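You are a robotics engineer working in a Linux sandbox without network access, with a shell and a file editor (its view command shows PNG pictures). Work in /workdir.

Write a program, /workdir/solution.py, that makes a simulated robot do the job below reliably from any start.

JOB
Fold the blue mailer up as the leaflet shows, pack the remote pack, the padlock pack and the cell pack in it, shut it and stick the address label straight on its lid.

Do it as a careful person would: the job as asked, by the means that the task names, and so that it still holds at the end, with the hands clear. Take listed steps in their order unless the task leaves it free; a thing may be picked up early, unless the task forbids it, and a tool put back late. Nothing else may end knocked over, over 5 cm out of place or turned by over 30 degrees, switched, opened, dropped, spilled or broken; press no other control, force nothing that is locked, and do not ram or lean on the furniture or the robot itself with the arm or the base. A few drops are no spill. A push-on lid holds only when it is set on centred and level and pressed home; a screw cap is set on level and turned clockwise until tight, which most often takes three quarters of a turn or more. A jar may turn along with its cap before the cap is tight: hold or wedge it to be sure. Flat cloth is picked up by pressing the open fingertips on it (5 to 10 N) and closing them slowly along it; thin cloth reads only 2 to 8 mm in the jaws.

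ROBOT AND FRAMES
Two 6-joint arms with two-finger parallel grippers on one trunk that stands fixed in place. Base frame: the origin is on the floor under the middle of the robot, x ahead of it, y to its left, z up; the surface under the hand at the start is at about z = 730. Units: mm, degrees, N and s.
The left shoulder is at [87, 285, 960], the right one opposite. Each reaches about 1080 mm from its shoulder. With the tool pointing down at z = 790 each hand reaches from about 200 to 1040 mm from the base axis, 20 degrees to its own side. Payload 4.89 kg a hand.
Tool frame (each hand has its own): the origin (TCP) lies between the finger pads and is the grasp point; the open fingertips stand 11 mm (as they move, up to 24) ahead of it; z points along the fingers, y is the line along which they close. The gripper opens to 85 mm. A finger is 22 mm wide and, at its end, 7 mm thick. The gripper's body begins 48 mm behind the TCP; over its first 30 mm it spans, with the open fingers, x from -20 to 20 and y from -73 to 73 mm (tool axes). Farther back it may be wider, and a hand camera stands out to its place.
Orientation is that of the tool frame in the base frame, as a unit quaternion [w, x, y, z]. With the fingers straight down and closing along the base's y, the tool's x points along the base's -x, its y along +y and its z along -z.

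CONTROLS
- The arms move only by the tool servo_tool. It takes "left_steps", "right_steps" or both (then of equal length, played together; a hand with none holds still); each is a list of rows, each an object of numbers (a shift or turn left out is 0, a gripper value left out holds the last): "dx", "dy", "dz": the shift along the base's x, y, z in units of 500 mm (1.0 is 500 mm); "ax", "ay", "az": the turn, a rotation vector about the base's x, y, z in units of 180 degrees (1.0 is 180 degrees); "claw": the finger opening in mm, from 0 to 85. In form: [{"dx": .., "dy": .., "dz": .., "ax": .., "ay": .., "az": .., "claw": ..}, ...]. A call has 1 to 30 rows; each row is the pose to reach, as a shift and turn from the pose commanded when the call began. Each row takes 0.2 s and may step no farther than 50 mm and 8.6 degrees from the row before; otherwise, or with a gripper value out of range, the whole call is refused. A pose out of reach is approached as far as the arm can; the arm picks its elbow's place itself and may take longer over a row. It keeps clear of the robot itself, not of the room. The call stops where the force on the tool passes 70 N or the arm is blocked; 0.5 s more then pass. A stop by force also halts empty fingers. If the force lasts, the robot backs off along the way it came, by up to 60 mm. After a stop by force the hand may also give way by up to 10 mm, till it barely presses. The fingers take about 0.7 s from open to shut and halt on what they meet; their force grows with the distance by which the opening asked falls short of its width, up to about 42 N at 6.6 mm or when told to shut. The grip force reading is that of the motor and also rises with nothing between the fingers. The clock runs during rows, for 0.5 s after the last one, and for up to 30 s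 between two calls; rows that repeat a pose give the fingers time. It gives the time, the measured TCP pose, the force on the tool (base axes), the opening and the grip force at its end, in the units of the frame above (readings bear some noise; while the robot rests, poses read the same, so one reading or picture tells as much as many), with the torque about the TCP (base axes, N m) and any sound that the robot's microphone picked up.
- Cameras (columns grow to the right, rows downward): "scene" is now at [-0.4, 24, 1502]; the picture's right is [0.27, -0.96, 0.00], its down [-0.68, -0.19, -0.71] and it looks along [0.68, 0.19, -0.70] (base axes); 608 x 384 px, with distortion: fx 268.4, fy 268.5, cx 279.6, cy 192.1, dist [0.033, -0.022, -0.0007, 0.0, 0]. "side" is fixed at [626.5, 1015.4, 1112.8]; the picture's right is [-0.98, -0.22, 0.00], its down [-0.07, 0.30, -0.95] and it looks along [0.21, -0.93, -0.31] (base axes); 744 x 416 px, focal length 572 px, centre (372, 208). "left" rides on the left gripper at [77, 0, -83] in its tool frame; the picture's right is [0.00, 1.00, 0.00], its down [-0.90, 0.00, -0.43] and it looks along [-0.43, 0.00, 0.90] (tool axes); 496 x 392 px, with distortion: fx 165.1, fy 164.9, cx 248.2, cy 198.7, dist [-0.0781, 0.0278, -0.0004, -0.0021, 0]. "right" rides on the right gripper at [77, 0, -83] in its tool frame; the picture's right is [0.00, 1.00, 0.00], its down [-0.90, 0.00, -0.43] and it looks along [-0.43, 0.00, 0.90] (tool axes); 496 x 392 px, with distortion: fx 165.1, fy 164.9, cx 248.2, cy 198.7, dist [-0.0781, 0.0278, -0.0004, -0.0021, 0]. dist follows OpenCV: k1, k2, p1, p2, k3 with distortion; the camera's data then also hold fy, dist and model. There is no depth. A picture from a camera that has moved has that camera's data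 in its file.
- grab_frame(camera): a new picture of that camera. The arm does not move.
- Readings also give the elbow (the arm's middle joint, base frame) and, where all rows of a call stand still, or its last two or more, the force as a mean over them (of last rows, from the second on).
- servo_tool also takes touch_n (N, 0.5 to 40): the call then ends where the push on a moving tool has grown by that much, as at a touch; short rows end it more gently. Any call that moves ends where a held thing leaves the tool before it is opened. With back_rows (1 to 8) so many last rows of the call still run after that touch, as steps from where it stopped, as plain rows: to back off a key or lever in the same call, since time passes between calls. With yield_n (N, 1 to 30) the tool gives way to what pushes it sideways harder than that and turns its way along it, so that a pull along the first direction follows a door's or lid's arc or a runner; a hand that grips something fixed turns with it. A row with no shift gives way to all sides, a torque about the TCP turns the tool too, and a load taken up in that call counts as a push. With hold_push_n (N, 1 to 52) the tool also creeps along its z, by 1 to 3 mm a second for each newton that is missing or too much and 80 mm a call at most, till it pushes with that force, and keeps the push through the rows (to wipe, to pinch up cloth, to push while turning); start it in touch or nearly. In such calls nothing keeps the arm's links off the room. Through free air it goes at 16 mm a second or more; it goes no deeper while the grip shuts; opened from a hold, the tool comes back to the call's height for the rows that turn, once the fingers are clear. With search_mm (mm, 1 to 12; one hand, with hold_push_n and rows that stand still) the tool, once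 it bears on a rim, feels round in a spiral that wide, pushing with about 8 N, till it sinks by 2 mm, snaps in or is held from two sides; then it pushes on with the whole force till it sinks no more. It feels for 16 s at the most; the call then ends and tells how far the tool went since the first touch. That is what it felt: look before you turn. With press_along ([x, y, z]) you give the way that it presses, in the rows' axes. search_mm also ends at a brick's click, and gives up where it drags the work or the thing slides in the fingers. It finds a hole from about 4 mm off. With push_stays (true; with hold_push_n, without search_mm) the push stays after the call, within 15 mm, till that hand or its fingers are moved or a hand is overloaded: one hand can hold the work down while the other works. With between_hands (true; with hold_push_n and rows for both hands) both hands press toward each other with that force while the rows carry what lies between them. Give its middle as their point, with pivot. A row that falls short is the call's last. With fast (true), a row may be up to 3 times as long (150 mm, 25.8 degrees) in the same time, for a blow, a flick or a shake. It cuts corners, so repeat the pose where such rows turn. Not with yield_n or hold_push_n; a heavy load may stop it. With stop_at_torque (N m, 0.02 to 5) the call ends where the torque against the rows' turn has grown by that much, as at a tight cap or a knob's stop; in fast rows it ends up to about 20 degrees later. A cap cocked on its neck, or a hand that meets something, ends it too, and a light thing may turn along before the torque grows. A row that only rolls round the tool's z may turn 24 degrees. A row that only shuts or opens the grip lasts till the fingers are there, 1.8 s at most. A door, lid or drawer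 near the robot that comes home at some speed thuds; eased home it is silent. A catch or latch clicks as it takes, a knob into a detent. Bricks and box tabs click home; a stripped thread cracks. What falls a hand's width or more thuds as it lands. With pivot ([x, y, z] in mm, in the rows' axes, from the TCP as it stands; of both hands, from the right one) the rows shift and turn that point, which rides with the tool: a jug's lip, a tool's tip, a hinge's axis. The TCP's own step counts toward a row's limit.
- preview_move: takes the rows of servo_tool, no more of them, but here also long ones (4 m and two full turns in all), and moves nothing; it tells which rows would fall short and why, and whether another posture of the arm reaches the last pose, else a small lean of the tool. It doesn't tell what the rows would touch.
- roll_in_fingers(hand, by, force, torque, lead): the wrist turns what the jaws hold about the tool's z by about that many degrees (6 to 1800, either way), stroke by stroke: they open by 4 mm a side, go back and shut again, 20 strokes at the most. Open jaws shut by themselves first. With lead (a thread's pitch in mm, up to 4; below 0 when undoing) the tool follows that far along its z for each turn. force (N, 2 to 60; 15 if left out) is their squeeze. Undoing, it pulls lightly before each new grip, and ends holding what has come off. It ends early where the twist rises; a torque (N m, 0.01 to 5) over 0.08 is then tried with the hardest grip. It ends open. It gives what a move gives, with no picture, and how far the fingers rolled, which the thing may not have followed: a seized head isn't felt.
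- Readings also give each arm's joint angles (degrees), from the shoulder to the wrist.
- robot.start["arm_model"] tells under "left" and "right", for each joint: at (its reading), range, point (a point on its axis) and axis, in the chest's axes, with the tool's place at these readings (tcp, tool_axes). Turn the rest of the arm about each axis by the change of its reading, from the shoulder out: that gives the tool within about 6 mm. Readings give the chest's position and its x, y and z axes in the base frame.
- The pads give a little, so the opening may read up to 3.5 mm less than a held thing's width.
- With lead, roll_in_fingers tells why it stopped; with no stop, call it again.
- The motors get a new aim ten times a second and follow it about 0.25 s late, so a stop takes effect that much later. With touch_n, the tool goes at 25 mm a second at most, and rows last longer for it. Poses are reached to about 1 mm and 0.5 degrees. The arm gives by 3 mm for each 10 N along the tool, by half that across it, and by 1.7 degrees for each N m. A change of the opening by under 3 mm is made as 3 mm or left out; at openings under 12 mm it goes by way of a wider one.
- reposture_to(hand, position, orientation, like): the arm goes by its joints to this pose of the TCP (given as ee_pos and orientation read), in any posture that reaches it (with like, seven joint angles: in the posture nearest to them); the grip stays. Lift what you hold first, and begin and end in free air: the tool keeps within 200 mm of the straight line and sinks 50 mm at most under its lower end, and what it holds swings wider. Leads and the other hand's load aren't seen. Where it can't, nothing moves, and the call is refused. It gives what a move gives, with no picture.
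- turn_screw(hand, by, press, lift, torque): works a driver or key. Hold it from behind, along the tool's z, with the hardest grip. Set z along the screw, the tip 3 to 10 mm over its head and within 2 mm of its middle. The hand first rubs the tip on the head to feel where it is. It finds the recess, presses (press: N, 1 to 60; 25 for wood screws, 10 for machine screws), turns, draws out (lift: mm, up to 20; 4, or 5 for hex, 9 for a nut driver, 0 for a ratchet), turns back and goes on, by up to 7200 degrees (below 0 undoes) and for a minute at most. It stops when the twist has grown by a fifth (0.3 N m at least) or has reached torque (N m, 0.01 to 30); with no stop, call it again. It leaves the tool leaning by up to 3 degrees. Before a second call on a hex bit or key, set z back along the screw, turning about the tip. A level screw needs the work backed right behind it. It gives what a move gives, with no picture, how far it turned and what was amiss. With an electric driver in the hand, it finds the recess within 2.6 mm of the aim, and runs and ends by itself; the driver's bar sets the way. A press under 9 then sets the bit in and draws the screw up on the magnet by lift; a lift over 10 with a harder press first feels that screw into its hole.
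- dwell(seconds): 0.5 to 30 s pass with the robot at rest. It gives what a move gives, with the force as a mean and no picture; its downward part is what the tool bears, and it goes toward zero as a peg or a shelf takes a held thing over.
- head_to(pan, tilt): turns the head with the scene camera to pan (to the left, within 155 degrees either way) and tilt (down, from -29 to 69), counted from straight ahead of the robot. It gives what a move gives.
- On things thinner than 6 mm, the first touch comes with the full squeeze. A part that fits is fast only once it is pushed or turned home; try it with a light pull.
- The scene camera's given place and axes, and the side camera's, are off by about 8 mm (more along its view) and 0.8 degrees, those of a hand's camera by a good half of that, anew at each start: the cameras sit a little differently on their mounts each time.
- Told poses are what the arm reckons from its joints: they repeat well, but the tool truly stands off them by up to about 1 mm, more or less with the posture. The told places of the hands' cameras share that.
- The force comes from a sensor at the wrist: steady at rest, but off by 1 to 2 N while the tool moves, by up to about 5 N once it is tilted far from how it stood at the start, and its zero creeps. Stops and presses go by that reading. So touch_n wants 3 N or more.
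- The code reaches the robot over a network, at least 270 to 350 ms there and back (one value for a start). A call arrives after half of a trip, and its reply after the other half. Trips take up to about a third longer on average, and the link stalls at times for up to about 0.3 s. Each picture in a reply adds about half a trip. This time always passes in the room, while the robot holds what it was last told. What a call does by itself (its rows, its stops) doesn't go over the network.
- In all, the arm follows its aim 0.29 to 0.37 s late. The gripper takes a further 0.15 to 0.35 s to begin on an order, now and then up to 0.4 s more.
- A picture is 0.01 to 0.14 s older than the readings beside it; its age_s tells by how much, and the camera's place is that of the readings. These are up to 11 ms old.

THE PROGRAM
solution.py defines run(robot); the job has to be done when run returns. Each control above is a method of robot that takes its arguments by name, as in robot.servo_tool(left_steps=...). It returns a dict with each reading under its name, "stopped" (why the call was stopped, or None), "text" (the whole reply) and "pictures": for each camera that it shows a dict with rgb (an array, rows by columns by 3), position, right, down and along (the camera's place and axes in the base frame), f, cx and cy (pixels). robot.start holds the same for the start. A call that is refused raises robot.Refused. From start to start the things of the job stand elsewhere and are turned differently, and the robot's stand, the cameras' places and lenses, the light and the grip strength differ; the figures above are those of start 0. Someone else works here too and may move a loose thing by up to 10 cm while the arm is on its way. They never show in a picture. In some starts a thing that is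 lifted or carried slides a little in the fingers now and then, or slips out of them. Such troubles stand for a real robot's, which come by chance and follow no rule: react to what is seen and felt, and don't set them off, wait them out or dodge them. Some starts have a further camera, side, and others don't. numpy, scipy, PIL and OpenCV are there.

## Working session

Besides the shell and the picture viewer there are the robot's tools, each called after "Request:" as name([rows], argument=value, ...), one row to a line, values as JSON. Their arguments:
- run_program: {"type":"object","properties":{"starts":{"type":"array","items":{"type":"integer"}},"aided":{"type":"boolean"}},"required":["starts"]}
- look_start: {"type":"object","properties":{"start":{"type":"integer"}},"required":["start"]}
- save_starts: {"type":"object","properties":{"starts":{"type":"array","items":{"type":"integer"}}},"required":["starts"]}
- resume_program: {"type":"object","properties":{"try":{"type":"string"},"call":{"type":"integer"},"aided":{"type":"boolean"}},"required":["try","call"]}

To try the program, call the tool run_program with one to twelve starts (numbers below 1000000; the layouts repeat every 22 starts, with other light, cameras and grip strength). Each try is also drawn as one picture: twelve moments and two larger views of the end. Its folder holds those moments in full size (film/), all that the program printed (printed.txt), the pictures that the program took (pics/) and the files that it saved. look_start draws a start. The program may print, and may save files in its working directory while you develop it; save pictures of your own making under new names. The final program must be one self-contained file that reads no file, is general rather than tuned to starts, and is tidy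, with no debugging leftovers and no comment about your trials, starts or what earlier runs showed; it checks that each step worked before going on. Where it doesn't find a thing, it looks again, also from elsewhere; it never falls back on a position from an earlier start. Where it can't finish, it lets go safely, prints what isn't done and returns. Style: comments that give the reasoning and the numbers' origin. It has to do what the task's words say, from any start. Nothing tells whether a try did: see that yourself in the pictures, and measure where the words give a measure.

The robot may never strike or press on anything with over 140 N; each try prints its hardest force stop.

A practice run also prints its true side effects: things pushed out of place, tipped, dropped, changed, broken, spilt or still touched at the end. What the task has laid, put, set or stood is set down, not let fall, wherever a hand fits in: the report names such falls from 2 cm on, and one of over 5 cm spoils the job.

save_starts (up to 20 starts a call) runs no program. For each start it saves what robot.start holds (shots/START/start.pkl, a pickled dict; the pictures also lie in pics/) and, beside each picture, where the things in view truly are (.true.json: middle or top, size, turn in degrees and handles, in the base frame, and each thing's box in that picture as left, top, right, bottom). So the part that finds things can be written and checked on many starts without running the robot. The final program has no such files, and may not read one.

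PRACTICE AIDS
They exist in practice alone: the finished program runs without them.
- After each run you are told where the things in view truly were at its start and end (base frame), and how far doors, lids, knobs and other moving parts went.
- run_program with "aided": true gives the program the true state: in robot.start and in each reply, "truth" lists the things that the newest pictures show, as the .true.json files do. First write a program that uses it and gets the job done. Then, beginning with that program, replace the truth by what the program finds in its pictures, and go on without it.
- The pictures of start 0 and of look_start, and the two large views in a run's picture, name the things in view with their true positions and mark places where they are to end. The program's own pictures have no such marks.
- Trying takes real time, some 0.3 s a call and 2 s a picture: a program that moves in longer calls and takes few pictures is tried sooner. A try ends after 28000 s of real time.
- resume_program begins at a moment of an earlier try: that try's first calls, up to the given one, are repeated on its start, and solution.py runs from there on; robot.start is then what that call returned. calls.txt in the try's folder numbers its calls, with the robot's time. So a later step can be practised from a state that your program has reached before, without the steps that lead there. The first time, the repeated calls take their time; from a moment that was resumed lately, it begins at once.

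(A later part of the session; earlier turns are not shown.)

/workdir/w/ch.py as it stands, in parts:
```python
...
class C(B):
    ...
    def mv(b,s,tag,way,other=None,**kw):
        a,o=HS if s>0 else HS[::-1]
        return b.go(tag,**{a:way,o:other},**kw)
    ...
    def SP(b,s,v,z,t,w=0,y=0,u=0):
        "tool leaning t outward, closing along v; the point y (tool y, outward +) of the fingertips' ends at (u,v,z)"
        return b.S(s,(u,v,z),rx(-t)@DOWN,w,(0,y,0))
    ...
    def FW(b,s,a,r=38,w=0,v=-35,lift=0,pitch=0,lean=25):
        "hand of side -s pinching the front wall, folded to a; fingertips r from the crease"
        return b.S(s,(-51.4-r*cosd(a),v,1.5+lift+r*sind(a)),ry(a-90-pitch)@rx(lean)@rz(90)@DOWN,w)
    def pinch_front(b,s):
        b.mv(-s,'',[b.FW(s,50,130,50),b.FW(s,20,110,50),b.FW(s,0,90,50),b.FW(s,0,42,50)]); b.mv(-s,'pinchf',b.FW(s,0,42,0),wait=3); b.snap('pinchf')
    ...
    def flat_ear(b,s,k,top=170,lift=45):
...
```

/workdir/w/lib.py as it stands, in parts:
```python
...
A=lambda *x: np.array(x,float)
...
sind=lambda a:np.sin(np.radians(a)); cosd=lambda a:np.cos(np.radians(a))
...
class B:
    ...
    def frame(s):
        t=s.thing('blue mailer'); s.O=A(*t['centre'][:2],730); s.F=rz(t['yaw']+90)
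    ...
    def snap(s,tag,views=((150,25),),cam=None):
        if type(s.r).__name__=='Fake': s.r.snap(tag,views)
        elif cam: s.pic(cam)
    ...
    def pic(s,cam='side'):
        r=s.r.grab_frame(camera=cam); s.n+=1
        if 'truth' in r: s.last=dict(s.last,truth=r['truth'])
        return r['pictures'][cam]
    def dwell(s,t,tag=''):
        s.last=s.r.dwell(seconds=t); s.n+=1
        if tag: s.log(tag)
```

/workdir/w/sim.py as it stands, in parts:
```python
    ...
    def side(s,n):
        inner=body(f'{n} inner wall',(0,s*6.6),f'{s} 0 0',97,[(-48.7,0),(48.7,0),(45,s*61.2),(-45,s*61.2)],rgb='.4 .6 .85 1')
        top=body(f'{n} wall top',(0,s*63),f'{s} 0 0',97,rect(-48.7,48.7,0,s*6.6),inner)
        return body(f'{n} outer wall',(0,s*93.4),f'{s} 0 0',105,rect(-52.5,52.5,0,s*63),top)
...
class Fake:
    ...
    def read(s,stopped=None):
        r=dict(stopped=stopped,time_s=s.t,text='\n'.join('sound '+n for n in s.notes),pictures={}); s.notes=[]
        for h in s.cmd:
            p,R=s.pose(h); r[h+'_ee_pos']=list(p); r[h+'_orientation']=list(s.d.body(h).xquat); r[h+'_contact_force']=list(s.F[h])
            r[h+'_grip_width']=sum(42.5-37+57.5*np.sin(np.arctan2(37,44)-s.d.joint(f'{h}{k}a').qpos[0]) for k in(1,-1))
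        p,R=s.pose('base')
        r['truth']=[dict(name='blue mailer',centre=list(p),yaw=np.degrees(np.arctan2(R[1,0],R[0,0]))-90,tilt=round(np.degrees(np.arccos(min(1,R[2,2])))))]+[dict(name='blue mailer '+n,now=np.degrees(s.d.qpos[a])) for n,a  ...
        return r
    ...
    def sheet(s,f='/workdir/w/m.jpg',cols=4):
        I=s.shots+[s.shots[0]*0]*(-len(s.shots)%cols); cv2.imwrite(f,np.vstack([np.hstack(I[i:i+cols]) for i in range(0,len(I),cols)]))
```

Request:
resume_program(try="015_start2", call=41, aided=true)

```text
start 2: the program ran to its end; ended at 111 s after 12 calls; force stops 0; side effects: none; picture: runs/016_start2/film.png
truly, at the start (base frame, mm): blue mailer middle [773.0, 171.0, 731.0], turned -91.0 degrees; remote pack middle [723.0, -89.0, 739.0], turned -84.0 degrees; blue mailer inside top [777.0, 171.0, 733.0], turned -91.0 degrees; padlock pack middle [910.0, -1.0, 738.0], turned 45.0 degrees; cell pack middle [658.0, 10.0, 738.0], turned -90.0 degrees; address label middle [926.0, 446.0, 806.0], turned -72.0 degrees; blue mailer left front ear middle [694.0, 285.0, 731.0], turned to -0.0 degrees (shut 90.0, open 0.0); green lead middle [727.0, -170.0, 734.0]; blue mailer left inner wall middle [777.0, 365.0, 731.0], turned to -0.0 degrees (shut 90.0, open 0.0); blue mailer left wall top middle [776.0, 331.0, 731.0], turned to -0.0 degrees (shut 90.0, open 0.0); blue mailer left outer wall middle [776.0, 296.0, 731.0], turned to -0.0 degrees (shut 90.0, open 0.0); blue mailer right front ear middle [689.0, 60.0, 731.0], turned to -0.0 degrees (shut 90.0, open 0.0); blue mailer front wall middle [690.0, 173.0, 731.0], turned to 0.0 degrees (shut 90.0, open 0.0); black lead middle [726.0, -275.0, 734.0]; blue mailer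 right inner wall middle [769.0, -23.0, 731.0], turned to -0.0 degrees (shut 90.0, open 0.0); blue mailer right wall top middle [770.0, 11.0, 731.0], turned to -0.0 degrees (shut 90.0, open 0.0)
truly, at the end (base frame, mm): blue mailer middle [709.0, 203.0, 732.0], turned -90.0 degrees; remote pack middle [723.0, -89.0, 739.0], turned -84.0 degrees; blue mailer inside top [713.0, 203.0, 733.0], turned -90.0 degrees; padlock pack middle [910.0, -1.0, 738.0], turned 45.0 degrees; cell pack middle [602.0, 14.0, 738.0], turned -89.0 degrees; address label middle [926.0, 446.0, 806.0], turned -72.0 degrees; blue mailer front wall middle [638.0, 202.0, 756.0], turned to 51.5 degrees (shut 90.0, open 0.0); blue mailer left inner wall middle [709.0, 306.0, 797.0], turned to 79.1 degrees (shut 90.0, open 0.0); blue mailer right front ear middle [639.0, 90.0, 755.0], turned to 0.4 degrees (shut 90.0, open 0.0); blue mailer left wall top middle [708.0, 335.0, 785.0], turned to 31.4 degrees (shut 90.0, open 0.0); blue mailer left front ear middle [656.0, 293.0, 769.0], turned to 87.9 degrees (shut 90.0, open 0.0); blue mailer left outer wall middle [709.0, 315.0, 756.0], turned to 51.8 degrees (shut 90.0, open 0.0); blue mailer right outer wall middle [709.0, 78.0, 732.0], turned to 0.4 degrees (shut 90.0, open 0.0); blue mailer right wall top middle [709.0, 43.0, 732.0], turned to -0.0 degrees (shut 90.0, open 0.0); blue mailer left back ear middle [790.0, 315.0, 732.0], turned to 0.1 degrees (shut 90.0, open 0.0); blue mailer back wall middle [792.0, 203.0, 731.0], turned to 0.0 degrees (shut 90.0, open 0.0)
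truly, parts that move: blue mailer left front ear turns from 90 (shut) to 0 (open) degrees: -0 at the start, -0 to 166.5 on the way, 87.9 at the end; blue mailer left inner wall turns from 90 (shut) to 0 (open) degrees: -0 at the start, -0 to 139.3 on the way, 79.1 at the end; blue mailer left wall top turns from 90 (shut) to 0 (open) degrees: -0 at the start, -0 to 59.1 on the way, 31.4 at the end; blue mailer left outer wall turns from 90 (shut) to 0 (open) degrees: -0 at the start, -0 to 90.5 on the way, 51.8 at the end; blue mailer right front ear turns from 90 (shut) to 0 (open) degrees: -0 at the start, -0 to 0.4 on the way, 0.4 at the end; blue mailer front wall turns from 90 (shut) to 0 (open) degrees: 0 at the start, -2.4 to 89.1 on the way, 51.5 at the end; blue mailer right inner wall turns from 90 (shut) to 0 (open) degrees: -0 at the start, -0 to -0 on the way, 0 at the end; blue mailer right wall top turns from 90 (shut) to 0 (open) degrees: -0 at the start, -0 to -0 on the way, -0 at the end
time_s: 103.8
left_ee_pos: [684.4, 291.2, 785.3]
left_orientation: [0.004, 0.011, 1.0, 0.0]
left_contact_force: [-7.2, 0.1, 21.5]
left_mean force: [-7.01, 0.16, 20.58]
left_ft_torque: [0.09, 0.23, -0.12]
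left_grip_width: 9.1
left_grip_force: 27.1
left_joint angles: [-0.5, 35.6, 0.0, 99.9, 135.8, 90.0, -1.7]
left_elbow: [307.1, 414.9, 1305.8]
right_ee_pos: [630.1, 156.7, 796.3]
right_orientation: [0.159, -0.683, 0.697, 0.15]
right_contact_force: [3.0, 0.6, -1.8]
right_mean force: [2.77, 0.33, -1.47]
right_ft_torque: [0.06, -0.14, -0.15]
right_grip_width: 2.9
right_grip_force: 23.3
right_joint angles: [29.5, 49.5, 0.0, 79.2, 142.6, 68.8, -56.7]
right_elbow: [337.9, -255.2, 1236.0]
left joints allow a turn about the tool's z of: [170.0, -170.0]
chest position: [-0.5, -0.1, 959.9]
chest axes: [[1.0, 0.0, 0.0005], [0.0, 1.0, 0.0002], [-0.0005, -0.0002, 1.0]]
head pan, tilt: [12.9, 43.1]
```

```bash
cd /workdir; w/lg; tail -22 runs/015_start2/calls.txt; head -3 runs/016_start2/calls.txt
```

```text
/workdir/runs/016_start2
#1 z30 L(-1,90,31)F(-3,-1,2)w9 R(-52,-35,44)F(1,0,0)w3 M(0,0,2)y-1 LI=122 LO=90 LT=57 LfE=90 f=89
#2 z28 L(0,90,31)F(-2,0,7)w9 R(-52,-35,44)F(2,0,-1)w3 M(0,0,2)y-1 LI=122 LO=90 LT=58 LfE=90 f=89
#3 z26 L(0,90,31)F(-4,0,11)w9 R(-52,-35,44)F(2,0,0)w3 M(0,0,2)y-1 LI=122 LO=90 LT=58 LfE=90 f=89
#4 z24 L(0,90,31)F(-5,0,16)w9 R(-52,-35,44)F(2,0,-1)w3 M(0,0,2)y-1 LI=121 LO=90 LT=59 LfE=90 f=89
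#5 z22 L(0,90,31)F(-7,0,22)w9 R(-52,-35,44)F(3,1,-2)w3 M(0,0,2)y-2 LI=121 LO=90 LT=59 LfE=90 f=89
#8 open L(0,90,28)F(0,-1,1)w30 R(-52,-35,44)F(0,1,0)w3 M(0,1,2)y-1 LI=115 LO=89 LT=46 LfE=89 f=89
#9 away L(0,90,110)F(0,0,0)w30 R(-52,-35,44)F(1,0,0)w3 M(0,0,2)y-1 LI=79 LO=52 LT=31 LfE=88 f=89
#10 rel L(0,90,110)F(0,0,0)w30 R(-52,-36,43)F(1,0,0)w60 M(26,2,2)y0 LI=79 LO=52 LT=31 LfE=88 f=52
right_grip_width: 2.9
right_grip_force: 23.3
right_joint angles: [29.5, 49.5, 0.0, 79.2, 142.6, 68.8, -56.7]
right_elbow: [337.9, -255.2, 1236.0]
left joints allow a turn about the tool's z of: [170.0, -170.0]
chest position: [-0.5, -0.1, 959.9]
chest axes: [[1.0, 0.0, 0.0005], [0.0, 1.0, 0.0002], [-0.0005, -0.0002, 1.0]]
head pan, tilt: [12.9, 43.1]
24 58.4 s grab_frame
25 60.9 s servo_tool
26 62.7 s servo_tool
27 64.2 s servo_tool
28 64.6 s grab_frame
29 68.9 s servo_tool
30 72.6 s servo_tool
31 76.3 s servo_tool
32 76.7 s grab_frame
33 80.4 s servo_tool
34 83.1 s servo_tool
35 83.5 s grab_frame
36 85.0 s servo_tool
37 86.7 s servo_tool
38 89.3 s servo_tool
39 91.6 s servo_tool
40 93.9 s servo_tool
41 96.1 s servo_tool
42 96.4 s grab_frame
43 98.8 s servo_tool
44 100.1 s servo_tool
45 102.1 s servo_tool
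1 3.6 s servo_tool
2 5.0 s servo_tool
3 7.5 s servo_tool
```

```bash
cd /workdir/w; python3 - <<'E'
s=open('ch.py').read()
s+='''    def under2(b,s,u=10):
        P=lambda v,z,t,u=u:b.SP(s,v,z,t,0,-7,u)
        def E(a,r): return 93.4+r*cosd(a)+1.5*sind(a),1.0+r*sind(a)-1.5*cosd(a)
        b.mv(s,'lifted',[P(250,90,50),P(245,13,55)],other=b.FW(s,0,42,lift=45),step=30)
        b.mv(s,'under',P(205,13,55))
        b.mv(s,'lower',[P(*E(10,112),55)],other=[b.FW(s,0,42,lift=10),b.FW(s,0,42,lift=0)],step=15,wait=1)
        b.mv(-s,'front',[b.FW(s,a,42) for a in range(0,91,6)]+[b.FW(s,91,42)]); b.snap('f')
        b.mv(s,'up',[P(*E(a,112),50,u=u*(90-a)/70) for a in range(20,91,5)],step=12,wait=1); b.snap('up')
    def roll2(b,s):
        def I(x,r=45):
            t=min(x*.85,95); return A(93.4,64.5)+6.6*dirv(90+t)+r*dirv(90+x)+1.5*dirv(x)
        for xs in((10,20,30),(40,50,60)): b.mv(s,f'x{xs[-1]}',[b.SP(s,*I(x),50,0,-7) for x in xs],step=10,wait=1)
        def two(x,z1,r=45):
            p=I(x,r); d=p-A(94.9,z1); return b.SP(s,*p,np.degrees(np.arctan2(d[1],-d[0])),np.linalg.norm(d),-np.linalg.norm(d)/2)
        b.mv(s,'two',[b.SP(s,*I(60),50,w,-w/2) for w in(15,30,45,60)]+[two(60,42)],wait=2); b.snap('two')
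        b.mv(s,'x90',[two(x,43) for x in(70,80,90)],step=5,astep=4,wait=1); b.snap('x90')
        b.mv(s,'x135',[two(x,z) for x,z in((100,42),(110,40),(120,37),(135,33))],step=5,astep=4,wait=1); b.snap('x135',cam='side')
        for w in (30,24,18,14,10,0):
            b.mv(s,f'w{w}',b.SP(s,95-max(w,9.6)/2,32,0,w),wait=3)
        b.snap('shut',cam='side')
        b.mv(s,'open',b.SP(s,90.1,32,0,30),wait=3)
        b.mv(s,'away',b.SP(s,90.1,110,0,30))
'''
open('ch.py','w').write(s)
E
cat > t1.py <<'E'
from ch import *; from sim import *
r=Fake(); b=C(r); b.frame(); T=b.T
b.pinch_front(1); b.flat_ear(1,-1); b.under2(1); b.roll2(1)
b.mv(-1,'rel',b.FW(1,90,42,60),wait=4)
r.sheet()
E
time python3 t1.py | cut -c1-200
```

```text
#2 pinchf L(-150,200,259)F(0,0,0)w85 R(-93,-35,1)F(0,0,0)w3 M(0,0,2)y0  frontwall~Rpad:3
#4 ear L(-77,62,55)F(0,0,2)w-0 R(-93,-35,46)F(0,0,-2)w3 M(0,-1,42)y-1 t4 LfE=167 f=-4 frontwall~Rpad:7 Lfrontear~Lpad:2
#5 earoff L(-77,145,120)F(0,0,0)w-0 R(-93,-35,46)F(0,0,0)w3 M(0,-1,43)y-1 t4 LfE=94 f=-4 frontwall~Rpad:7 Lfrontear~Lpad:2
#6 lifted L(10,249,7)F(0,0,0)w0 R(-93,-35,46)F(0,0,-1)w3 M(0,-2,43)y-1 t4 LfE=94 f=-4 frontwall~Rpad:6
#7 under L(10,209,7)F(0,0,0)w0 R(-93,-35,46)F(0,0,0)w3 M(0,-2,43)y-1 t4 LfE=94 f=-4 frontwall~Rpad:7
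#8 lower L(10,208,13)F(0,0,-1)w-0 R(-93,-35,2)F(0,0,1)w3 M(1,-2,2)y-1 LI=4 LO=8 LT=5 LfE=94 frontwall~Rpad:6 Linnerwall~Lpad:1
#9 front L(10,208,13)F(0,1,-1)w-0 R(-50,-35,44)F(0,-1,2)w3 M(1,-1,2)y-0 LI=4 LO=8 LT=5 LfE=94 f=90 frontwall~Rpad:11 Linnerwall~Lpad:1
#10 up L(0,100,108)F(0,1,0)w-0 R(-50,-35,44)F(1,-1,1)w3 M(1,-1,2)y-0 t1 LI=4 LO=86 LT=5 LfE=94 f=90 frontwall~Rpad:10 Linnerwall~Lpad:1
#11 x30 L(0,74,105)F(0,1,1)w-0 R(-50,-35,44)F(0,-1,1)w3 M(1,-1,2)y-0 LI=11 LO=91 LT=17 LfE=94 f=90 frontwall~Rpad:10 Linnerwall~Lpad:2
#12 x60 L(0,55,88)F(0,1,2)w-0 R(-50,-35,44)F(1,-1,0)w3 M(1,-1,2)y-0 LI=10 LO=91 LT=55 LfE=94 f=90 frontwall~Rpad:11 Linnerwall~Lpad:3
#13 two L(0,68,72)F(-2,-26,43)w60 R(-50,-33,44)F(2,11,6)w3 M(1,16,7)y1 t3 LI=67 LO=84 LT=74 LbE=3 LfE=89 LlidW=2 f=90 frontwall~Rpad:14 Linnerwall~Lpad:33
#14 x90 L(0,68,55)F(0,-5,2)w58 R(-51,-34,43)F(0,5,-1)w3 M(0,21,7)y0 t3 LI=82 LO=88 LT=78 LbE=3 LfE=89 LlidW=2 f=90 frontwall~Rpad:11 Linnerwall~Lpad:41
#15 x135 L(0,74,33)F(0,-1,1)w41 R(-51,-35,43)F(0,1,0)w3 M(0,22,7)y0 t4 LI=85 LO=89 LT=85 LfE=89 b=4 f=87 frontwall~Rpad:6 Linnerwall~Lpad:3
#16 w30 L(0,80,32)F(0,-2,1)w30 R(-51,-35,43)F(0,1,0)w3 M(0,23,7)y0 t5 LI=85 LO=89 LT=85 LfE=89 b=4 f=86 frontwall~Rpad:6 Linnerwall~Lpad:2
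#17 w24 L(0,83,32)F(0,-2,1)w24 R(-51,-35,43)F(0,2,0)w3 M(0,23,7)y0 t5 LI=86 LO=89 LT=83 LfE=89 b=5 f=86 frontwall~Rpad:8 Lwalltop~Lfol:1 Linnerwall~Lpad:2
#18 w18 L(0,86,32)F(0,-2,1)w18 R(-51,-35,43)F(0,2,0)w3 M(0,23,7)y0 t5 LI=86 LO=89 LT=83 LfE=89 b=5 f=86 frontwall~Rpad:6 Lwalltop~Lfol:2 Linnerwall~Lpad:2
#19 w14 L(0,88,32)F(0,-2,1)w14 R(-51,-35,43)F(0,2,0)w3 M(0,23,7)y0 t5 LI=86 LO=89 LT=83 LfE=89 b=5 f=85 frontwall~Rpad:6 Lwalltop~Lfol:1 Linnerwall~Lpad:2
#20 w10 L(0,90,32)F(0,-2,1)w10 R(-51,-35,43)F(0,2,0)w3 M(0,23,7)y0 t5 LI=86 LO=89 LT=83 LfE=89 b=5 f=85 frontwall~Rpad:6 Lwalltop~Lfol:1 Linnerwall~Lpad:2
#21 w0 L(0,90,32)F(0,-1,1)w-0 R(-51,-35,43)F(0,1,0)w3 M(0,23,7)y0 t5 LI=82 LO=88 LT=81 LfE=89 b=5 f=85 frontwall~Rpad:8 Linnerwall~Lpad:1
#22 open L(0,90,33)F(0,-4,3)w30 R(-51,-34,43)F(0,4,-1)w3 |sound click M(0,25,6)y0 t4 LI=90 LO=89 LT=90 LfE=89 b=4 f=86 frontwall~Rpad:10 Lwalltop~Lfol:9 Linnerwall~Lpad:6
#23 away L(0,90,110)F(0,0,0)w30 R(-51,-35,44)F(0,0,1)w3 M(0,28,11)y0 t5 LI=90 LO=90 LT=90 LfE=90 RbE=2 RlidW=2 b=3 f=87 frontwall~Rpad:8
#24 rel L(0,90,110)F(0,0,0)w30 R(-51,-35,44)F(0,0,0)w60 M(27,27,2)y-0 LI=90 LO=90 LT=90 LfE=90 f=55 
real	0m16.579s
user	0m16.249s
sys	0m0.221s
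```

```bash
cd /workdir/w; python3 - <<'E'
s=open('ch.py').read()
old=s[s.index("        for xs in((10,20,30),(40,50,60))"):s.index("        b.mv(s,'x90',[two(x,43)")]
new='''        def two(x,z1,r=45):
            p=I(x,r); d=p-A(94.9,z1); return b.SP(s,*p,np.degrees(np.arctan2(d[1],-d[0])),np.linalg.norm(d),-np.linalg.norm(d)/2)
        b.mv(s,'open',[b.SP(s,*I(0),52,w,-w/2-7) for w in(10,20,30,40,50,60,68)],wait=1)
        for xs in((10,20,30),(40,50)): b.mv(s,f'x{xs[-1]}',[b.SP(s,*I(x),52,68,-34-7*(x<40)) for x in xs],step=10,wait=1)
        b.mv(s,'two',[two(60,42)],wait=2); b.snap('two')
'''
s=s.replace(old,new)
open('ch.py','w').write(s)
E
time python3 t1.py | cut -c1-200 | tail -16
```

```text
#10 up L(0,100,108)F(0,1,0)w-0 R(-50,-35,44)F(1,-1,1)w3 M(1,-1,2)y-0 t1 LI=4 LO=86 LT=5 LfE=94 f=90 frontwall~Rpad:10 Linnerwall~Lpad:1
#11 open L(0,120,84)F(0,1,0)w68 R(-50,-35,44)F(1,-1,1)w3 M(1,-1,2)y-0 t1 LI=4 LO=86 LT=5 LfE=94 f=90 frontwall~Rpad:10 Linnerwall~Lpad:1
#12 x30 L(0,95,78)F(0,1,1)w68 R(-50,-35,44)F(0,-1,1)w3 M(1,-1,2)y-0 t1 LI=12 LO=91 LT=16 LfE=94 f=90 frontwall~Rpad:10 Linnerwall~Lpad:2
#13 x50 L(0,77,73)F(0,1,1)w68 R(-50,-35,44)F(1,-1,1)w3 M(1,-1,2)y-0 t1 LI=11 LO=91 LT=38 LfE=94 f=90 frontwall~Rpad:10 Linnerwall~Lpad:2
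#14 two L(0,73,68)F(0,1,1)w68 R(-50,-35,44)F(1,-1,1)w3 M(1,-1,2)y-0 t1 LI=10 LO=91 LT=48 LfE=94 f=90 frontwall~Rpad:10 Linnerwall~Lpad:2
#15 x90 L(0,69,56)F(0,1,2)w58 R(-50,-35,43)F(0,0,0)w3 M(1,-1,2)y-0 t1 LI=11 LO=91 LT=78 LfE=94 f=90 frontwall~Rpad:10 Linnerwall~Lpad:2
#16 x135 L(0,74,34)F(0,-1,2)w41 R(-50,-35,43)F(1,1,0)w3 M(1,-1,2)y0 LI=11 LO=90 LT=120 LfE=92 f=90 frontwall~Rpad:10 Linnerwall~Lpad:2
#17 w30 L(0,80,32)F(0,-2,2)w30 R(-51,-35,43)F(0,2,1)w3 M(0,-1,2)y0 LI=22 LO=91 LT=122 LfE=90 f=90 frontwall~Rpad:10 Linnerwall~Lpad:3
#18 w24 L(0,83,32)F(0,-2,1)w24 R(-51,-35,43)F(0,2,1)w3 M(0,0,2)y0 t1 LI=31 LO=90 LT=122 LfE=90 f=90 frontwall~Rpad:10 Linnerwall~Lpad:3
#19 w18 L(0,86,32)F(0,-3,1)w19 R(-51,-34,43)F(0,3,1)w3 M(0,0,2)y0 t1 LI=42 LO=90 LT=119 LfE=89 f=90 frontwall~Rpad:10 Louterwall~Lpad:1 Linnerwall~Lpad:7
#20 w14 L(0,87,33)F(0,-2,2)w16 R(-51,-34,43)F(0,3,0)w3 M(0,0,2)y0 t1 LI=60 LO=90 LT=107 LfE=89 f=90 frontwall~Rpad:10 Louterwall~Lpad:6 Linnerwall~Lpad:12
#21 w10 L(0,90,33)F(0,-2,2)w12 R(-51,-35,43)F(0,2,0)w3 M(0,0,2)y0 t1 LI=80 LO=90 LT=95 LfE=89 f=90 frontwall~Rpad:9 Louterwall~Lpad:6 Linnerwall~Lpad:8
#22 w0 L(0,90,32)F(0,-1,2)w9 R(-51,-35,44)F(-1,1,0)w3 |sound click M(0,0,2)y0 t1 LI=90 LO=90 LT=90 LfE=89 f=90 frontwall~Rpad:9 Louterwall~Lpad:32 Linnerwall~Lpad:24
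#23 open L(0,90,32)F(0,0,0)w30 R(-51,-35,44)F(0,0,1)w3 M(0,0,2)y0 t1 LI=90 LO=90 LT=90 LfE=90 f=90 frontwall~Rpad:9
#24 away L(0,90,110)F(0,0,0)w30 R(-51,-35,44)F(0,0,1)w3 M(0,0,2)y0 t1 LI=90 LO=90 LT=90 LfE=90 f=90 frontwall~Rpad:9
#25 rel L(0,90,110)F(0,0,0)w30 R(-51,-35,44)F(0,0,0)w60 M(29,2,2)y-0 LI=90 LO=90 LT=90 LfE=90 f=55 
real	0m19.210s
user	0m19.183s
sys	0m0.109s
```

```bash
cd /workdir; cat > solution.py <<'E'
import sys; sys.path.insert(0,'/workdir/w')
from ch import *
def run(robot):
    b=C(robot); b.frame(); T=b.T; s=1
    b.claw['left']=0; b.claw['right']=0
    try:
        b.under2(1); b.roll2(1)
        b.pic('side'); b.pic('left')
        b.mv(-1,'rel',b.FW(1,90,42,60),wait=4)
        b.pic('side')
    except Stop: pass
E
sed -n 8,13p runs/015_start2/calls.txt
```

```text
8 21.5 s servo_tool
9 24.4 s servo_tool
10 29.5 s servo_tool
11 32.7 s servo_tool
12 35.2 s servo_tool
13 35.6 s grab_frame
```

Request:
resume_program(try="015_start2", call=11, aided=true)

```text
start 2: the program ran to its end; ended at 80 s after 25 calls; force stops 0; side effects: none; picture: runs/017_start2/film.png
truly, at the start (base frame, mm): blue mailer middle [773.0, 171.0, 731.0], turned -91.0 degrees; remote pack middle [723.0, -89.0, 739.0], turned -84.0 degrees; blue mailer inside top [777.0, 171.0, 733.0], turned -91.0 degrees; padlock pack middle [910.0, -1.0, 738.0], turned 45.0 degrees; cell pack middle [658.0, 10.0, 738.0], turned -90.0 degrees; address label middle [926.0, 446.0, 806.0], turned -72.0 degrees; blue mailer left front ear middle [694.0, 285.0, 731.0], turned to -0.0 degrees (shut 90.0, open 0.0); green lead middle [727.0, -170.0, 734.0]; blue mailer left inner wall middle [777.0, 365.0, 731.0], turned to -0.0 degrees (shut 90.0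, open 0.0); blue mailer left wall top middle [776.0, 331.0, 731.0], turned to -0.0 degrees (shut 90.0, open 0.0); blue mailer left outer wall middle [776.0, 296.0, 731.0], turned to -0.0 degrees (shut 90.0, open 0.0); blue mailer right front ear middle [689.0, 60.0, 731.0], turned to -0.0 degrees (shut 90.0, open 0.0); blue mailer front wall middle [690.0, 173.0, 731.0], turned to 0.0 degrees (shut 90.0, open 0.0); black lead middle [726.0, -275.0, 734.0]; blue mailer right inner wall middle [769.0, -23.0, 731.0], turned to -0.0 degrees (shut 90.0, open 0.0); blue mailer right wall top middle [770.0, 11.0, 731.0], turned to -0.0 degrees (shut 90.0, open 0.0)
truly, at the end (base frame, mm): blue mailer middle [708.0, 203.0, 732.0], turned -90.0 degrees; remote pack middle [723.0, -89.0, 739.0], turned -84.0 degrees; blue mailer inside top [712.0, 203.0, 733.0], turned -90.0 degrees; padlock pack middle [910.0, -1.0, 738.0], turned 45.0 degrees; cell pack middle [602.0, 14.0, 738.0], turned -88.0 degrees; address label middle [926.0, 446.0, 806.0], turned -72.0 degrees; blue mailer front wall middle [637.0, 203.0, 756.0], turned to 52.0 degrees (shut 90.0, open 0.0); blue mailer left inner wall middle [709.0, 306.0, 802.0], turned to 41.8 degrees (shut 90.0, open 0.0); blue mailer right front ear middle [637.0, 91.0, 755.0], turned to 0.4 degrees (shut 90.0, open 0.0); blue mailer left wall top middle [709.0, 334.0, 784.0], turned to 57.7 degrees (shut 90.0, open 0.0); blue mailer left front ear middle [656.0, 294.0, 769.0], turned to 87.9 degrees (shut 90.0, open 0.0); blue mailer left outer wall middle [709.0, 316.0, 756.0], turned to 51.6 degrees (shut 90.0, open 0.0); blue mailer right outer wall middle [707.0, 78.0, 732.0], turned to 0.4 degrees (shut 90.0, open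 0.0); blue mailer right wall top middle [707.0, 43.0, 732.0], turned to -0.0 degrees (shut 90.0, open 0.0); blue mailer left back ear middle [790.0, 315.0, 732.0], turned to 0.1 degrees (shut 90.0, open 0.0); blue mailer back wall middle [791.0, 202.0, 731.0], turned to 0.0 degrees (shut 90.0, open 0.0)
truly, parts that move: blue mailer left front ear turns from 90 (shut) to 0 (open) degrees: -0 at the start, -0 to 166.5 on the way, 87.9 at the end; blue mailer left inner wall turns from 90 (shut) to 0 (open) degrees: -0 at the start, -0 to 73.8 on the way, 41.8 at the end; blue mailer left wall top turns from 90 (shut) to 0 (open) degrees: -0 at the start, -0 to 100 on the way, 57.7 at the end; blue mailer left outer wall turns from 90 (shut) to 0 (open) degrees: -0 at the start, -0 to 90.4 on the way, 51.6 at the end; blue mailer right front ear turns from 90 (shut) to 0 (open) degrees: -0 at the start, -0 to 0.4 on the way, 0.4 at the end; blue mailer front wall turns from 90 (shut) to 0 (open) degrees: 0 at the start, -2.4 to 89.9 on the way, 52 at the end; blue mailer right inner wall turns from 90 (shut) to 0 (open) degrees: -0 at the start, -0 to -0 on the way, 0 at the end; blue mailer right wall top turns from 90 (shut) to 0 (open) degrees: -0 at the start, -0 to -0 on the way, -0 at the end
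```

```bash
cd /workdir; w/lg | head -30
```

```text
/workdir/runs/017_start2
#1 lifted L(10,249,8)F(0,-3,0)w0 R(-93,-35,46)F(0,-1,-5)w3 M(0,0,44)y-1 t3 LfE=88 f=-2
#2 under L(10,208,8)F(1,-2,0)w0 R(-93,-35,46)F(0,-1,-4)w3 M(0,0,44)y-1 t3 LfE=88 f=-2
#3 lower L(11,208,14)F(1,-2,-1)w0 R(-93,-35,2)F(0,0,-4)w3 M(0,-1,2)y-1 LI=5 LO=11 LT=6 LfE=88
#4 front L(10,208,14)F(0,-2,-1)w0 R(-51,-35,44)F(0,0,1)w3 M(1,0,2)y-1 LI=6 LO=11 LT=6 LfE=88 f=89
#5 up L(0,99,108)F(1,-1,0)w0 R(-51,-35,44)F(-1,-1,2)w3 M(0,0,2)y-1 LI=6 LO=84 LT=6 LfE=89 f=90
#6 open L(0,120,85)F(0,-2,0)w68 R(-51,-35,44)F(-1,0,0)w3 M(0,0,2)y-1 LI=4 LO=86 LT=5 LfE=89 f=90
#7 x30 L(0,95,79)F(0,-1,1)w68 R(-51,-35,44)F(0,-1,1)w3 M(1,0,2)y-1 LI=13 LO=90 LT=16 LfE=90 f=90
#8 x50 L(0,76,74)F(0,-1,1)w68 R(-51,-35,44)F(-1,-1,0)w3 M(1,0,2)y-1 LI=13 LO=90 LT=35 LfE=90 f=90
#9 two L(0,73,68)F(0,0,1)w68 R(-51,-35,44)F(0,-2,0)w3 M(1,0,2)y-1 LI=13 LO=90 LT=45 LfE=90 f=90
#10 x90 L(0,68,56)F(0,-1,1)w58 R(-51,-35,44)F(-1,0,2)w3 M(0,1,2)y-1 LI=11 LO=90 LT=76 LfE=90 f=90
#11 x135 L(0,75,36)F(0,2,4)w38 R(-51,-36,44)F(-1,-3,1)w3 M(1,-1,2)y-2 LI=32 LO=90 LT=100 LfE=90 f=90
#13 w30 L(1,80,33)F(1,0,0)w30 R(-51,-35,44)F(0,-1,1)w3 STOP:row 3 (left hand): the held thing left the tool; the commanded pose is now the  M(0,0,2)y-1 LI=45 LO=90 LT=100 LfE=90 f=90
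#14 w24 L(0,83,33)F(1,1,3)w23 R(-51,-36,44)F(-1,-2,1)w3 M(0,0,2)y-1 LI=55 LO=90 LT=100 LfE=90 f=90
#15 w18 L(0,86,32)F(-1,0,0)w20 R(-51,-35,44)F(1,0,0)w3 M(0,1,2)y-1 LI=61 LO=90 LT=99 LfE=90 f=90
#16 w14 L(-1,87,33)F(0,-3,0)w19 R(-51,-34,44)F(0,2,1)w3 M(0,1,2)y-1 LI=68 LO=89 LT=94 LfE=89 f=90
#17 w10 L(-1,88,32)F(-1,-5,2)w19 R(-51,-34,44)F(1,4,0)w3 M(0,2,2)y-1 LI=72 LO=89 LT=92 LfE=89 f=90
#18 w0 L(0,88,32)F(-1,-5,2)w18 R(-51,-34,44)F(1,4,0)w3 M(0,2,2)y-1 LI=74 LO=89 LT=90 LfE=89 f=90
#20 open L(0,90,32)F(0,-1,0)w31 R(-51,-35,44)F(0,1,1)w3 M(0,1,2)y-1 LI=69 LO=89 LT=89 LfE=89 f=90
#21 away L(-1,90,110)F(0,0,0)w30 R(-51,-35,44)F(0,0,1)w3 M(1,0,2)y-1 LI=42 LO=52 LT=58 LfE=88 f=90
#24 rel L(-1,90,110)F(0,0,0)w30 R(-52,-35,43)F(0,0,0)w60 M(26,2,2)y0 LI=42 LO=52 LT=58 LfE=88 f=52
```

```bash
cd /workdir; cat > solution.py <<'E'
import sys; sys.path.insert(0,'/workdir/w')
from ch import *
def run(robot):
    b=C(robot); b.frame(); T=b.T; s=1
    b.claw['left']=30; b.claw['right']=0
    try:
        b.mv(s,'down',b.SP(s,95-17,9,0,34),step=5,wait=1)
        for w in (28,22,16,10,0):
            b.mv(s,f'w{w}',b.SP(s,95-max(w,9.6)/2,9,0,w),wait=3)
        print(b.last['text'])
        b.pic('side'); b.pic('left')
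        b.mv(s,'open',b.SP(s,90.1,9,0,30),wait=3)
        b.mv(s,'away',b.SP(s,90.1,110,0,30))
        b.pic('side'); b.pic('left')
        b.mv(-1,'rel',b.FW(1,90,42,60),wait=4)
        b.pic('side')
    except Stop: pass
E
sed -n 22,26p runs/017_start2/calls.txt
```

```text
22 60.5 s servo_tool
23 60.8 s grab_frame
24 62.2 s servo_tool
25 63.9 s servo_tool
26 66.2 s servo_tool
```

Request:
resume_program(try="017_start2", call=24, aided=true)

```text
start 2: the program ran to its end; ended at 88 s after 14 calls; force stops 0; side effects: none; picture: runs/018_start2/film.png
truly, at the start (base frame, mm): blue mailer middle [773.0, 171.0, 731.0], turned -91.0 degrees; remote pack middle [723.0, -89.0, 739.0], turned -84.0 degrees; blue mailer inside top [777.0, 171.0, 733.0], turned -91.0 degrees; padlock pack middle [910.0, -1.0, 738.0], turned 45.0 degrees; cell pack middle [658.0, 10.0, 738.0], turned -90.0 degrees; address label middle [926.0, 446.0, 806.0], turned -72.0 degrees; blue mailer left front ear middle [694.0, 285.0, 731.0], turned to -0.0 degrees (shut 90.0, open 0.0); green lead middle [727.0, -170.0, 734.0]; blue mailer left inner wall middle [777.0, 365.0, 731.0], turned to -0.0 degrees (shut 90.0, open 0.0); blue mailer left wall top middle [776.0, 331.0, 731.0], turned to -0.0 degrees (shut 90.0, open 0.0); blue mailer left outer wall middle [776.0, 296.0, 731.0], turned to -0.0 degrees (shut 90.0, open 0.0); blue mailer right front ear middle [689.0, 60.0, 731.0], turned to -0.0 degrees (shut 90.0, open 0.0); blue mailer front wall middle [690.0, 173.0, 731.0], turned to 0.0 degrees (shut 90.0, open 0.0); black lead middle [726.0, -275.0, 734.0]; blue mailer right inner wall middle [769.0, -23.0, 731.0], turned to -0.0 degrees (shut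 90.0, open 0.0); blue mailer right wall top middle [770.0, 11.0, 731.0], turned to -0.0 degrees (shut 90.0, open 0.0)
truly, at the end (base frame, mm): blue mailer middle [690.0, 202.0, 732.0], turned -91.0 degrees; remote pack middle [723.0, -89.0, 739.0], turned -84.0 degrees; blue mailer inside top [694.0, 202.0, 733.0], turned -91.0 degrees; padlock pack middle [910.0, -1.0, 738.0], turned 45.0 degrees; cell pack middle [602.0, 14.0, 738.0], turned -88.0 degrees; address label middle [926.0, 446.0, 806.0], turned -72.0 degrees; blue mailer front wall middle [634.0, 203.0, 762.0], turned to 81.5 degrees (shut 90.0, open 0.0); blue mailer left wall top middle [691.0, 292.0, 795.0], turned to 80.2 degrees (shut 90.0, open 0.0); blue mailer right front ear middle [633.0, 90.0, 761.0], turned to 0.4 degrees (shut 90.0, open 0.0); blue mailer left inner wall middle [691.0, 289.0, 765.0], turned to 99.0 degrees (shut 90.0, open 0.0); blue mailer left outer wall middle [691.0, 296.0, 763.0], turned to 89.5 degrees (shut 90.0, open 0.0); blue mailer left front ear middle [657.0, 293.0, 765.0], turned to 89.4 degrees (shut 90.0, open 0.0); blue mailer right outer wall middle [688.0, 77.0, 732.0], turned to 0.4 degrees (shut 90.0, open 0.0); blue mailer right wall top middle [688.0, 42.0, 732.0], turned to -0.0 degrees (shut 90.0, open 0.0); blue mailer back wall middle [773.0, 201.0, 732.0], turned to -0.0 degrees (shut 90.0, open 0.0); blue mailer left back ear middle [773.0, 314.0, 732.0], turned to 0.1 degrees (shut 90.0, open 0.0)
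truly, parts that move: blue mailer left front ear turns from 90 (shut) to 0 (open) degrees: -0 at the start, -0 to 90.1 on the way, 89.4 at the end; blue mailer left inner wall turns from 90 (shut) to 0 (open) degrees: -0 at the start, -0 to 107.8 on the way, 99 at the end; blue mailer left wall top turns from 90 (shut) to 0 (open) degrees: -0 at the start, -0 to 100 on the way, 80.2 at the end; blue mailer left outer wall turns from 90 (shut) to 0 (open) degrees: -0 at the start, -0 to 90.4 on the way, 89.5 at the end; blue mailer right front ear turns from 90 (shut) to 0 (open) degrees: -0 at the start, -0 to 0.4 on the way, 0.4 at the end; blue mailer front wall turns from 90 (shut) to 0 (open) degrees: 0 at the start, -2.4 to 89.9 on the way, 81.5 at the end; blue mailer right inner wall turns from 90 (shut) to 0 (open) degrees: -0 at the start, -0 to -0 on the way, 0 at the end; blue mailer right wall top turns from 90 (shut) to 0 (open) degrees: -0 at the start, -0 to -0 on the way, -0 at the end
time_s: 79.0
left_ee_pos: [683.4, 291.3, 764.0]
left_orientation: [-0.003, 0.01, 1.0, 0.001]
left_contact_force: [0.5, 0.1, 2.3]
left_mean force: [0.44, 0.28, 2.24]
left_ft_torque: [0.09, -0.01, -0.01]
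left_grip_width: 9.1
left_grip_force: 6.1
left_joint angles: [-0.5, 37.7, 0.0, 100.0, 137.4, 90.1, -1.6]
left_elbow: [319.9, 415.2, 1296.0]
right_ee_pos: [630.2, 156.7, 796.3]
right_orientation: [0.151, -0.683, 0.698, 0.154]
right_contact_force: [0.1, -0.4, -0.4]
right_mean force: [-0.09, -0.29, -0.24]
right_ft_torque: [0.0, -0.09, 0.04]
right_grip_width: 3.2
right_grip_force: 23.0
right_joint angles: [29.4, 49.6, 0.0, 78.6, 141.1, 68.5, -56.8]
right_elbow: [338.9, -254.9, 1235.9]
left joints allow a turn about the tool's z of: [170.0, -170.0]
chest position: [-0.1, 0.0, 959.9]
chest axes: [[1.0, 0.0, 0.0001], [0.0, 1.0, 0.0], [-0.0001, 0.0, 1.0]]
head pan, tilt: [12.9, 43.1]
```

```bash
cd /workdir; w/lg | head -12
```

```text
/workdir/runs/018_start2
#1 down L(-1,78,10)F(0,0,2)w35 R(-51,-35,44)F(1,0,-1)w3 M(0,0,2)y-1 LI=54 LO=90 LT=100 LfE=90 f=90
#2 w28 L(0,81,9)F(0,0,0)w29 R(-51,-35,44)F(0,0,1)w3 M(0,0,2)y-1 LI=62 LO=90 LT=98 LfE=90 f=90
#3 w22 L(0,84,10)F(0,0,0)w22 R(-51,-35,44)F(0,0,0)w3 M(0,0,2)y-1 LI=84 LO=89 LT=83 LfE=89 f=90
#4 w16 L(0,87,10)F(-1,0,2)w16 R(-51,-35,44)F(0,0,0)w3 M(1,0,2)y-1 LI=99 LO=89 LT=73 LfE=89 f=90
#5 w10 L(0,90,10)F(1,1,2)w9 R(-51,-35,44)F(0,-1,0)w3 M(0,0,2)y-1 LI=108 LO=90 LT=72 LfE=90 f=90
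#6 w0 L(0,90,10)F(0,0,2)w9 R(-51,-35,44)F(0,0,0)w3 M(0,0,2)y-1 LI=106 LO=90 LT=75 LfE=90 f=90
#9 open L(0,90,9)F(0,0,0)w30 R(-51,-35,45)F(0,0,1)w3 M(1,0,2)y-1 LI=100 LO=90 LT=79 LfE=90 f=90
#10 away L(0,90,110)F(0,1,0)w30 R(-51,-35,44)F(0,0,0)w3 M(1,0,2)y-1 LI=100 LO=90 LT=80 LfE=90 f=90
#13 rel L(0,90,110)F(0,0,0)w30 R(-51,-35,44)F(0,0,0)w60 M(8,1,2)y-1 LI=99 LO=90 LT=80 LfE=89 f=82
right_grip_width: 3.2
right_grip_force: 23.0
```

```bash
cd /workdir; ls runs/018_start2/pics; python3 - <<'E'
import cv2,glob
f=sorted(glob.glob('runs/018_start2/pics/*side.png'))
I=[cv2.resize(cv2.imread(x)[170:350,330:570],None,fx=3,fy=3,interpolation=cv2.INTER_CUBIC) for x in f[-2:]]
g=sorted(glob.glob('runs/018_start2/pics/*left.png'))
J=[cv2.resize(cv2.imread(x),(720,569)) for x in g[-2:]]
import numpy as np
cv2.imwrite('w/m.jpg',np.vstack([np.hstack(I),np.hstack(J)]))
E
```

```text
046_side.json
046_side.png
047_left.json
047_left.png
050_side.json
050_side.png
052_left.json
052_left.png
054_side.json
054_side.png
```

View /workdir/w/m.jpg

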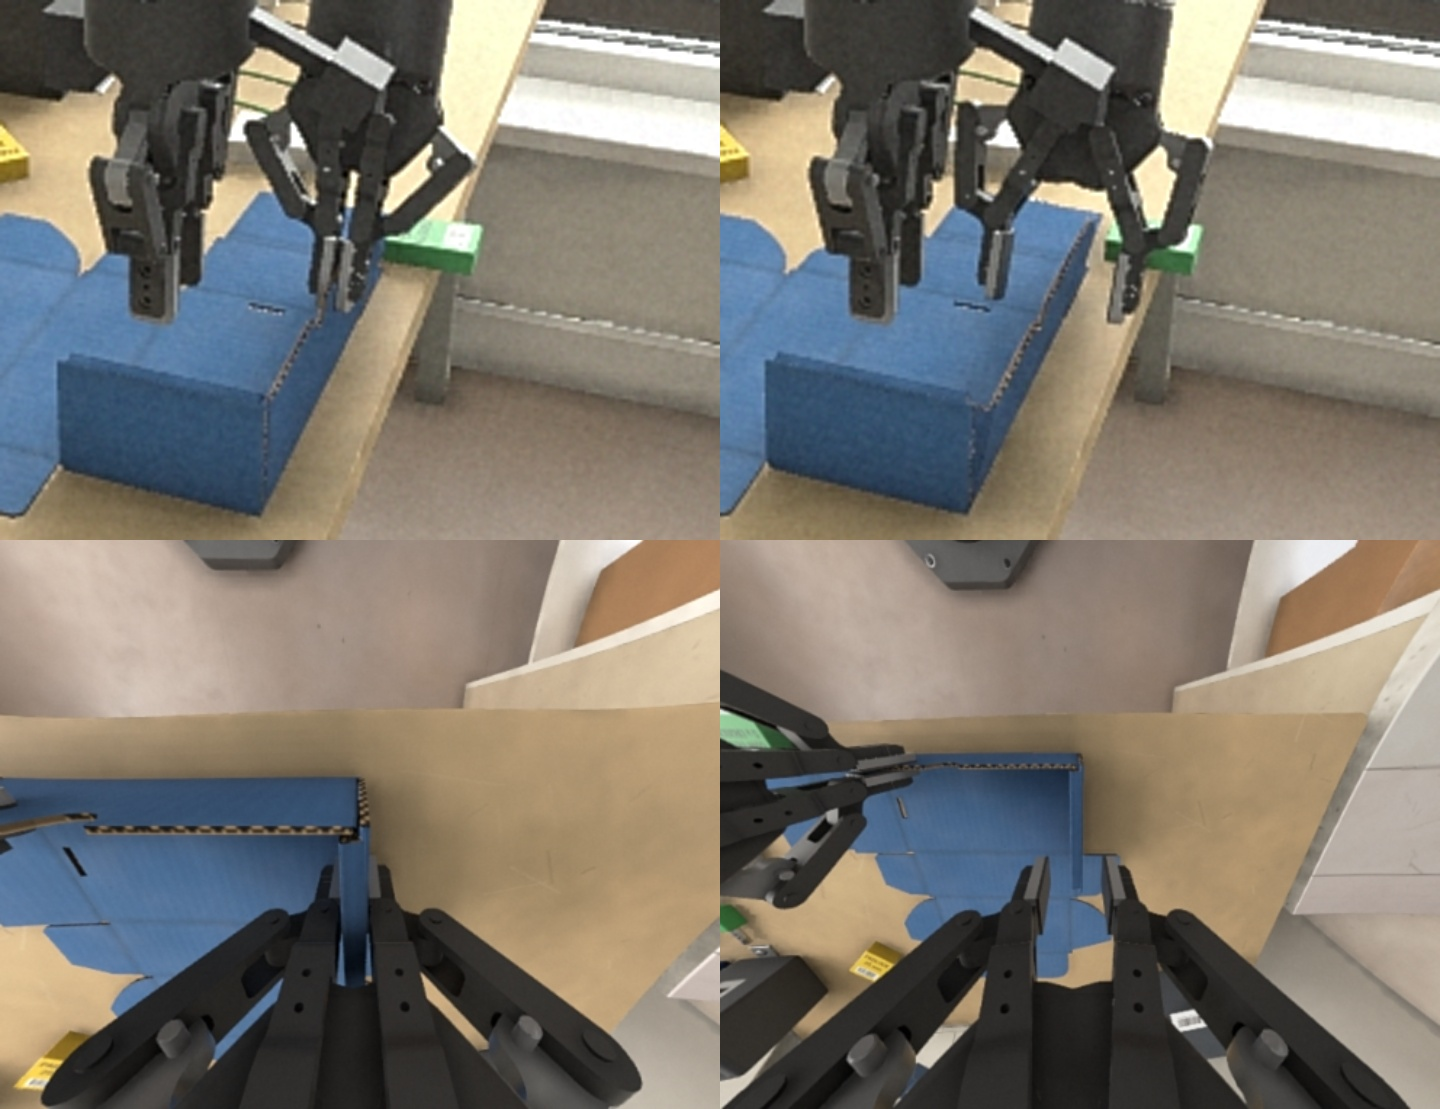

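```bash
cd /workdir; cat > solution.py <<'E'
import sys; sys.path.insert(0,'/workdir/w')
from ch import *
def run(robot):
    b=C(robot); b.frame(); T=b.T; s=1
    b.dwell(10,'dw')
    b.mv(-1,'grip',b.FW(1,82,42,0),wait=3)
    for a in (90,93,85,80,75,70): b.mv(-1,f'f{a}',b.FW(1,a,42,0),wait=1)
    b.mv(-1,'rel',b.FW(1,75,42,40),wait=3); b.frame()
    b.mv(1,'',b.SP(1,89,80,0,0))
    for z in (67,66,65,64,62,60):
        b.mv(1,f'z{z}',b.SP(1,88,z,0,0),wait=1,step=4)
        extra=[l for l in b.last['text'].split('\n') if not l.startswith(('left','right','chest','head','time'))]
        if extra: print(extra)
    b.mv(1,'off',b.SP(1,88,90,0,0),wait=1)
E
tail -3 runs/018_start2/calls.txt
```

```text
36 84.7 s grab_frame
37 86.8 s servo_tool
38 87.2 s grab_frame
```

Request:
resume_program(try="018_start2", call=37, aided=true)

```text
start 2: the program ran to its end; ended at 122 s after 17 calls; force stops 0; side effects: none; picture: runs/019_start2/film.png
truly, at the start (base frame, mm): blue mailer middle [773.0, 171.0, 731.0], turned -91.0 degrees; remote pack middle [723.0, -89.0, 739.0], turned -84.0 degrees; blue mailer inside top [777.0, 171.0, 733.0], turned -91.0 degrees; padlock pack middle [910.0, -1.0, 738.0], turned 45.0 degrees; cell pack middle [658.0, 10.0, 738.0], turned -90.0 degrees; address label middle [926.0, 446.0, 806.0], turned -72.0 degrees; blue mailer left front ear middle [694.0, 285.0, 731.0], turned to -0.0 degrees (shut 90.0, open 0.0); green lead middle [727.0, -170.0, 734.0]; blue mailer left inner wall middle [777.0, 365.0, 731.0], turned to -0.0 degrees (shut 90.0, open 0.0); blue mailer left wall top middle [776.0, 331.0, 731.0], turned to -0.0 degrees (shut 90.0, open 0.0); blue mailer left outer wall middle [776.0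, 296.0, 731.0], turned to -0.0 degrees (shut 90.0, open 0.0); blue mailer right front ear middle [689.0, 60.0, 731.0], turned to -0.0 degrees (shut 90.0, open 0.0); blue mailer front wall middle [690.0, 173.0, 731.0], turned to 0.0 degrees (shut 90.0, open 0.0); black lead middle [726.0, -275.0, 734.0]; blue mailer right inner wall middle [769.0, -23.0, 731.0], turned to -0.0 degrees (shut 90.0, open 0.0); blue mailer right wall top middle [770.0, 11.0, 731.0], turned to -0.0 degrees (shut 90.0, open 0.0)
truly, at the end (base frame, mm): blue mailer middle [680.0, 202.0, 731.0], turned -91.0 degrees; blue mailer inside top [684.0, 202.0, 733.0], turned -91.0 degrees; padlock pack middle [910.0, -1.0, 738.0], turned 45.0 degrees; cell pack middle [602.0, 14.0, 738.0], turned -88.0 degrees; address label middle [926.0, 446.0, 806.0], turned -72.0 degrees; blue mailer left wall top middle [681.0, 292.0, 795.0], turned to 89.1 degrees (shut 90.0, open 0.0); blue mailer front wall middle [627.0, 203.0, 763.0], turned to 88.2 degrees (shut 90.0, open 0.0); blue mailer right front ear middle [626.0, 90.0, 762.0], turned to 0.4 degrees (shut 90.0, open 0.0); blue mailer left inner wall middle [681.0, 289.0, 764.0], turned to 90.2 degrees (shut 90.0, open 0.0); blue mailer left outer wall middle [681.0, 296.0, 763.0], turned to 89.5 degrees (shut 90.0, open 0.0); blue mailer right outer wall middle [678.0, 77.0, 732.0], turned to 0.1 degrees (shut 90.0, open 0.0); blue mailer left back ear middle [763.0, 314.0, 732.0], turned to 0.0 degrees (shut 90.0, open 0.0); blue mailer right wall top middle [678.0, 42.0, 732.0], turned to -0.0 degrees (shut 90.0, open 0.0); blue mailer back wall middle [763.0, 201.0, 731.0], turned to -0.0 degrees (shut 90.0, open 0.0); blue mailer right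 back ear middle [760.0, 89.0, 732.0], turned to 0.5 degrees (shut 90.0, open 0.0); blue mailer right inner wall middle [677.0, 8.0, 732.0], turned to -0.0 degrees (shut 90.0, open 0.0)
truly, parts that move: blue mailer left front ear turns from 90 (shut) to 0 (open) degrees: -0 at the start, -0 to -0 on the way, -0 at the end; blue mailer left inner wall turns from 90 (shut) to 0 (open) degrees: -0 at the start, -0 to 107.8 on the way, 90.2 at the end; blue mailer left wall top turns from 90 (shut) to 0 (open) degrees: -0 at the start, -0 to 99.9 on the way, 89.1 at the end; blue mailer left outer wall turns from 90 (shut) to 0 (open) degrees: -0 at the start, -0 to 90.4 on the way, 89.5 at the end; blue mailer right front ear turns from 90 (shut) to 0 (open) degrees: -0 at the start, -0 to 0.4 on the way, 0.4 at the end; blue mailer front wall turns from 90 (shut) to 0 (open) degrees: 0 at the start, 0 to 91.2 on the way, 88.2 at the end; blue mailer right inner wall turns from 90 (shut) to 0 (open) degrees: -0 at the start, -0 to -0 on the way, -0 at the end; blue mailer right wall top turns from 90 (shut) to 0 (open) degrees: -0 at the start, -0 to -0 on the way, -0 at the end
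```

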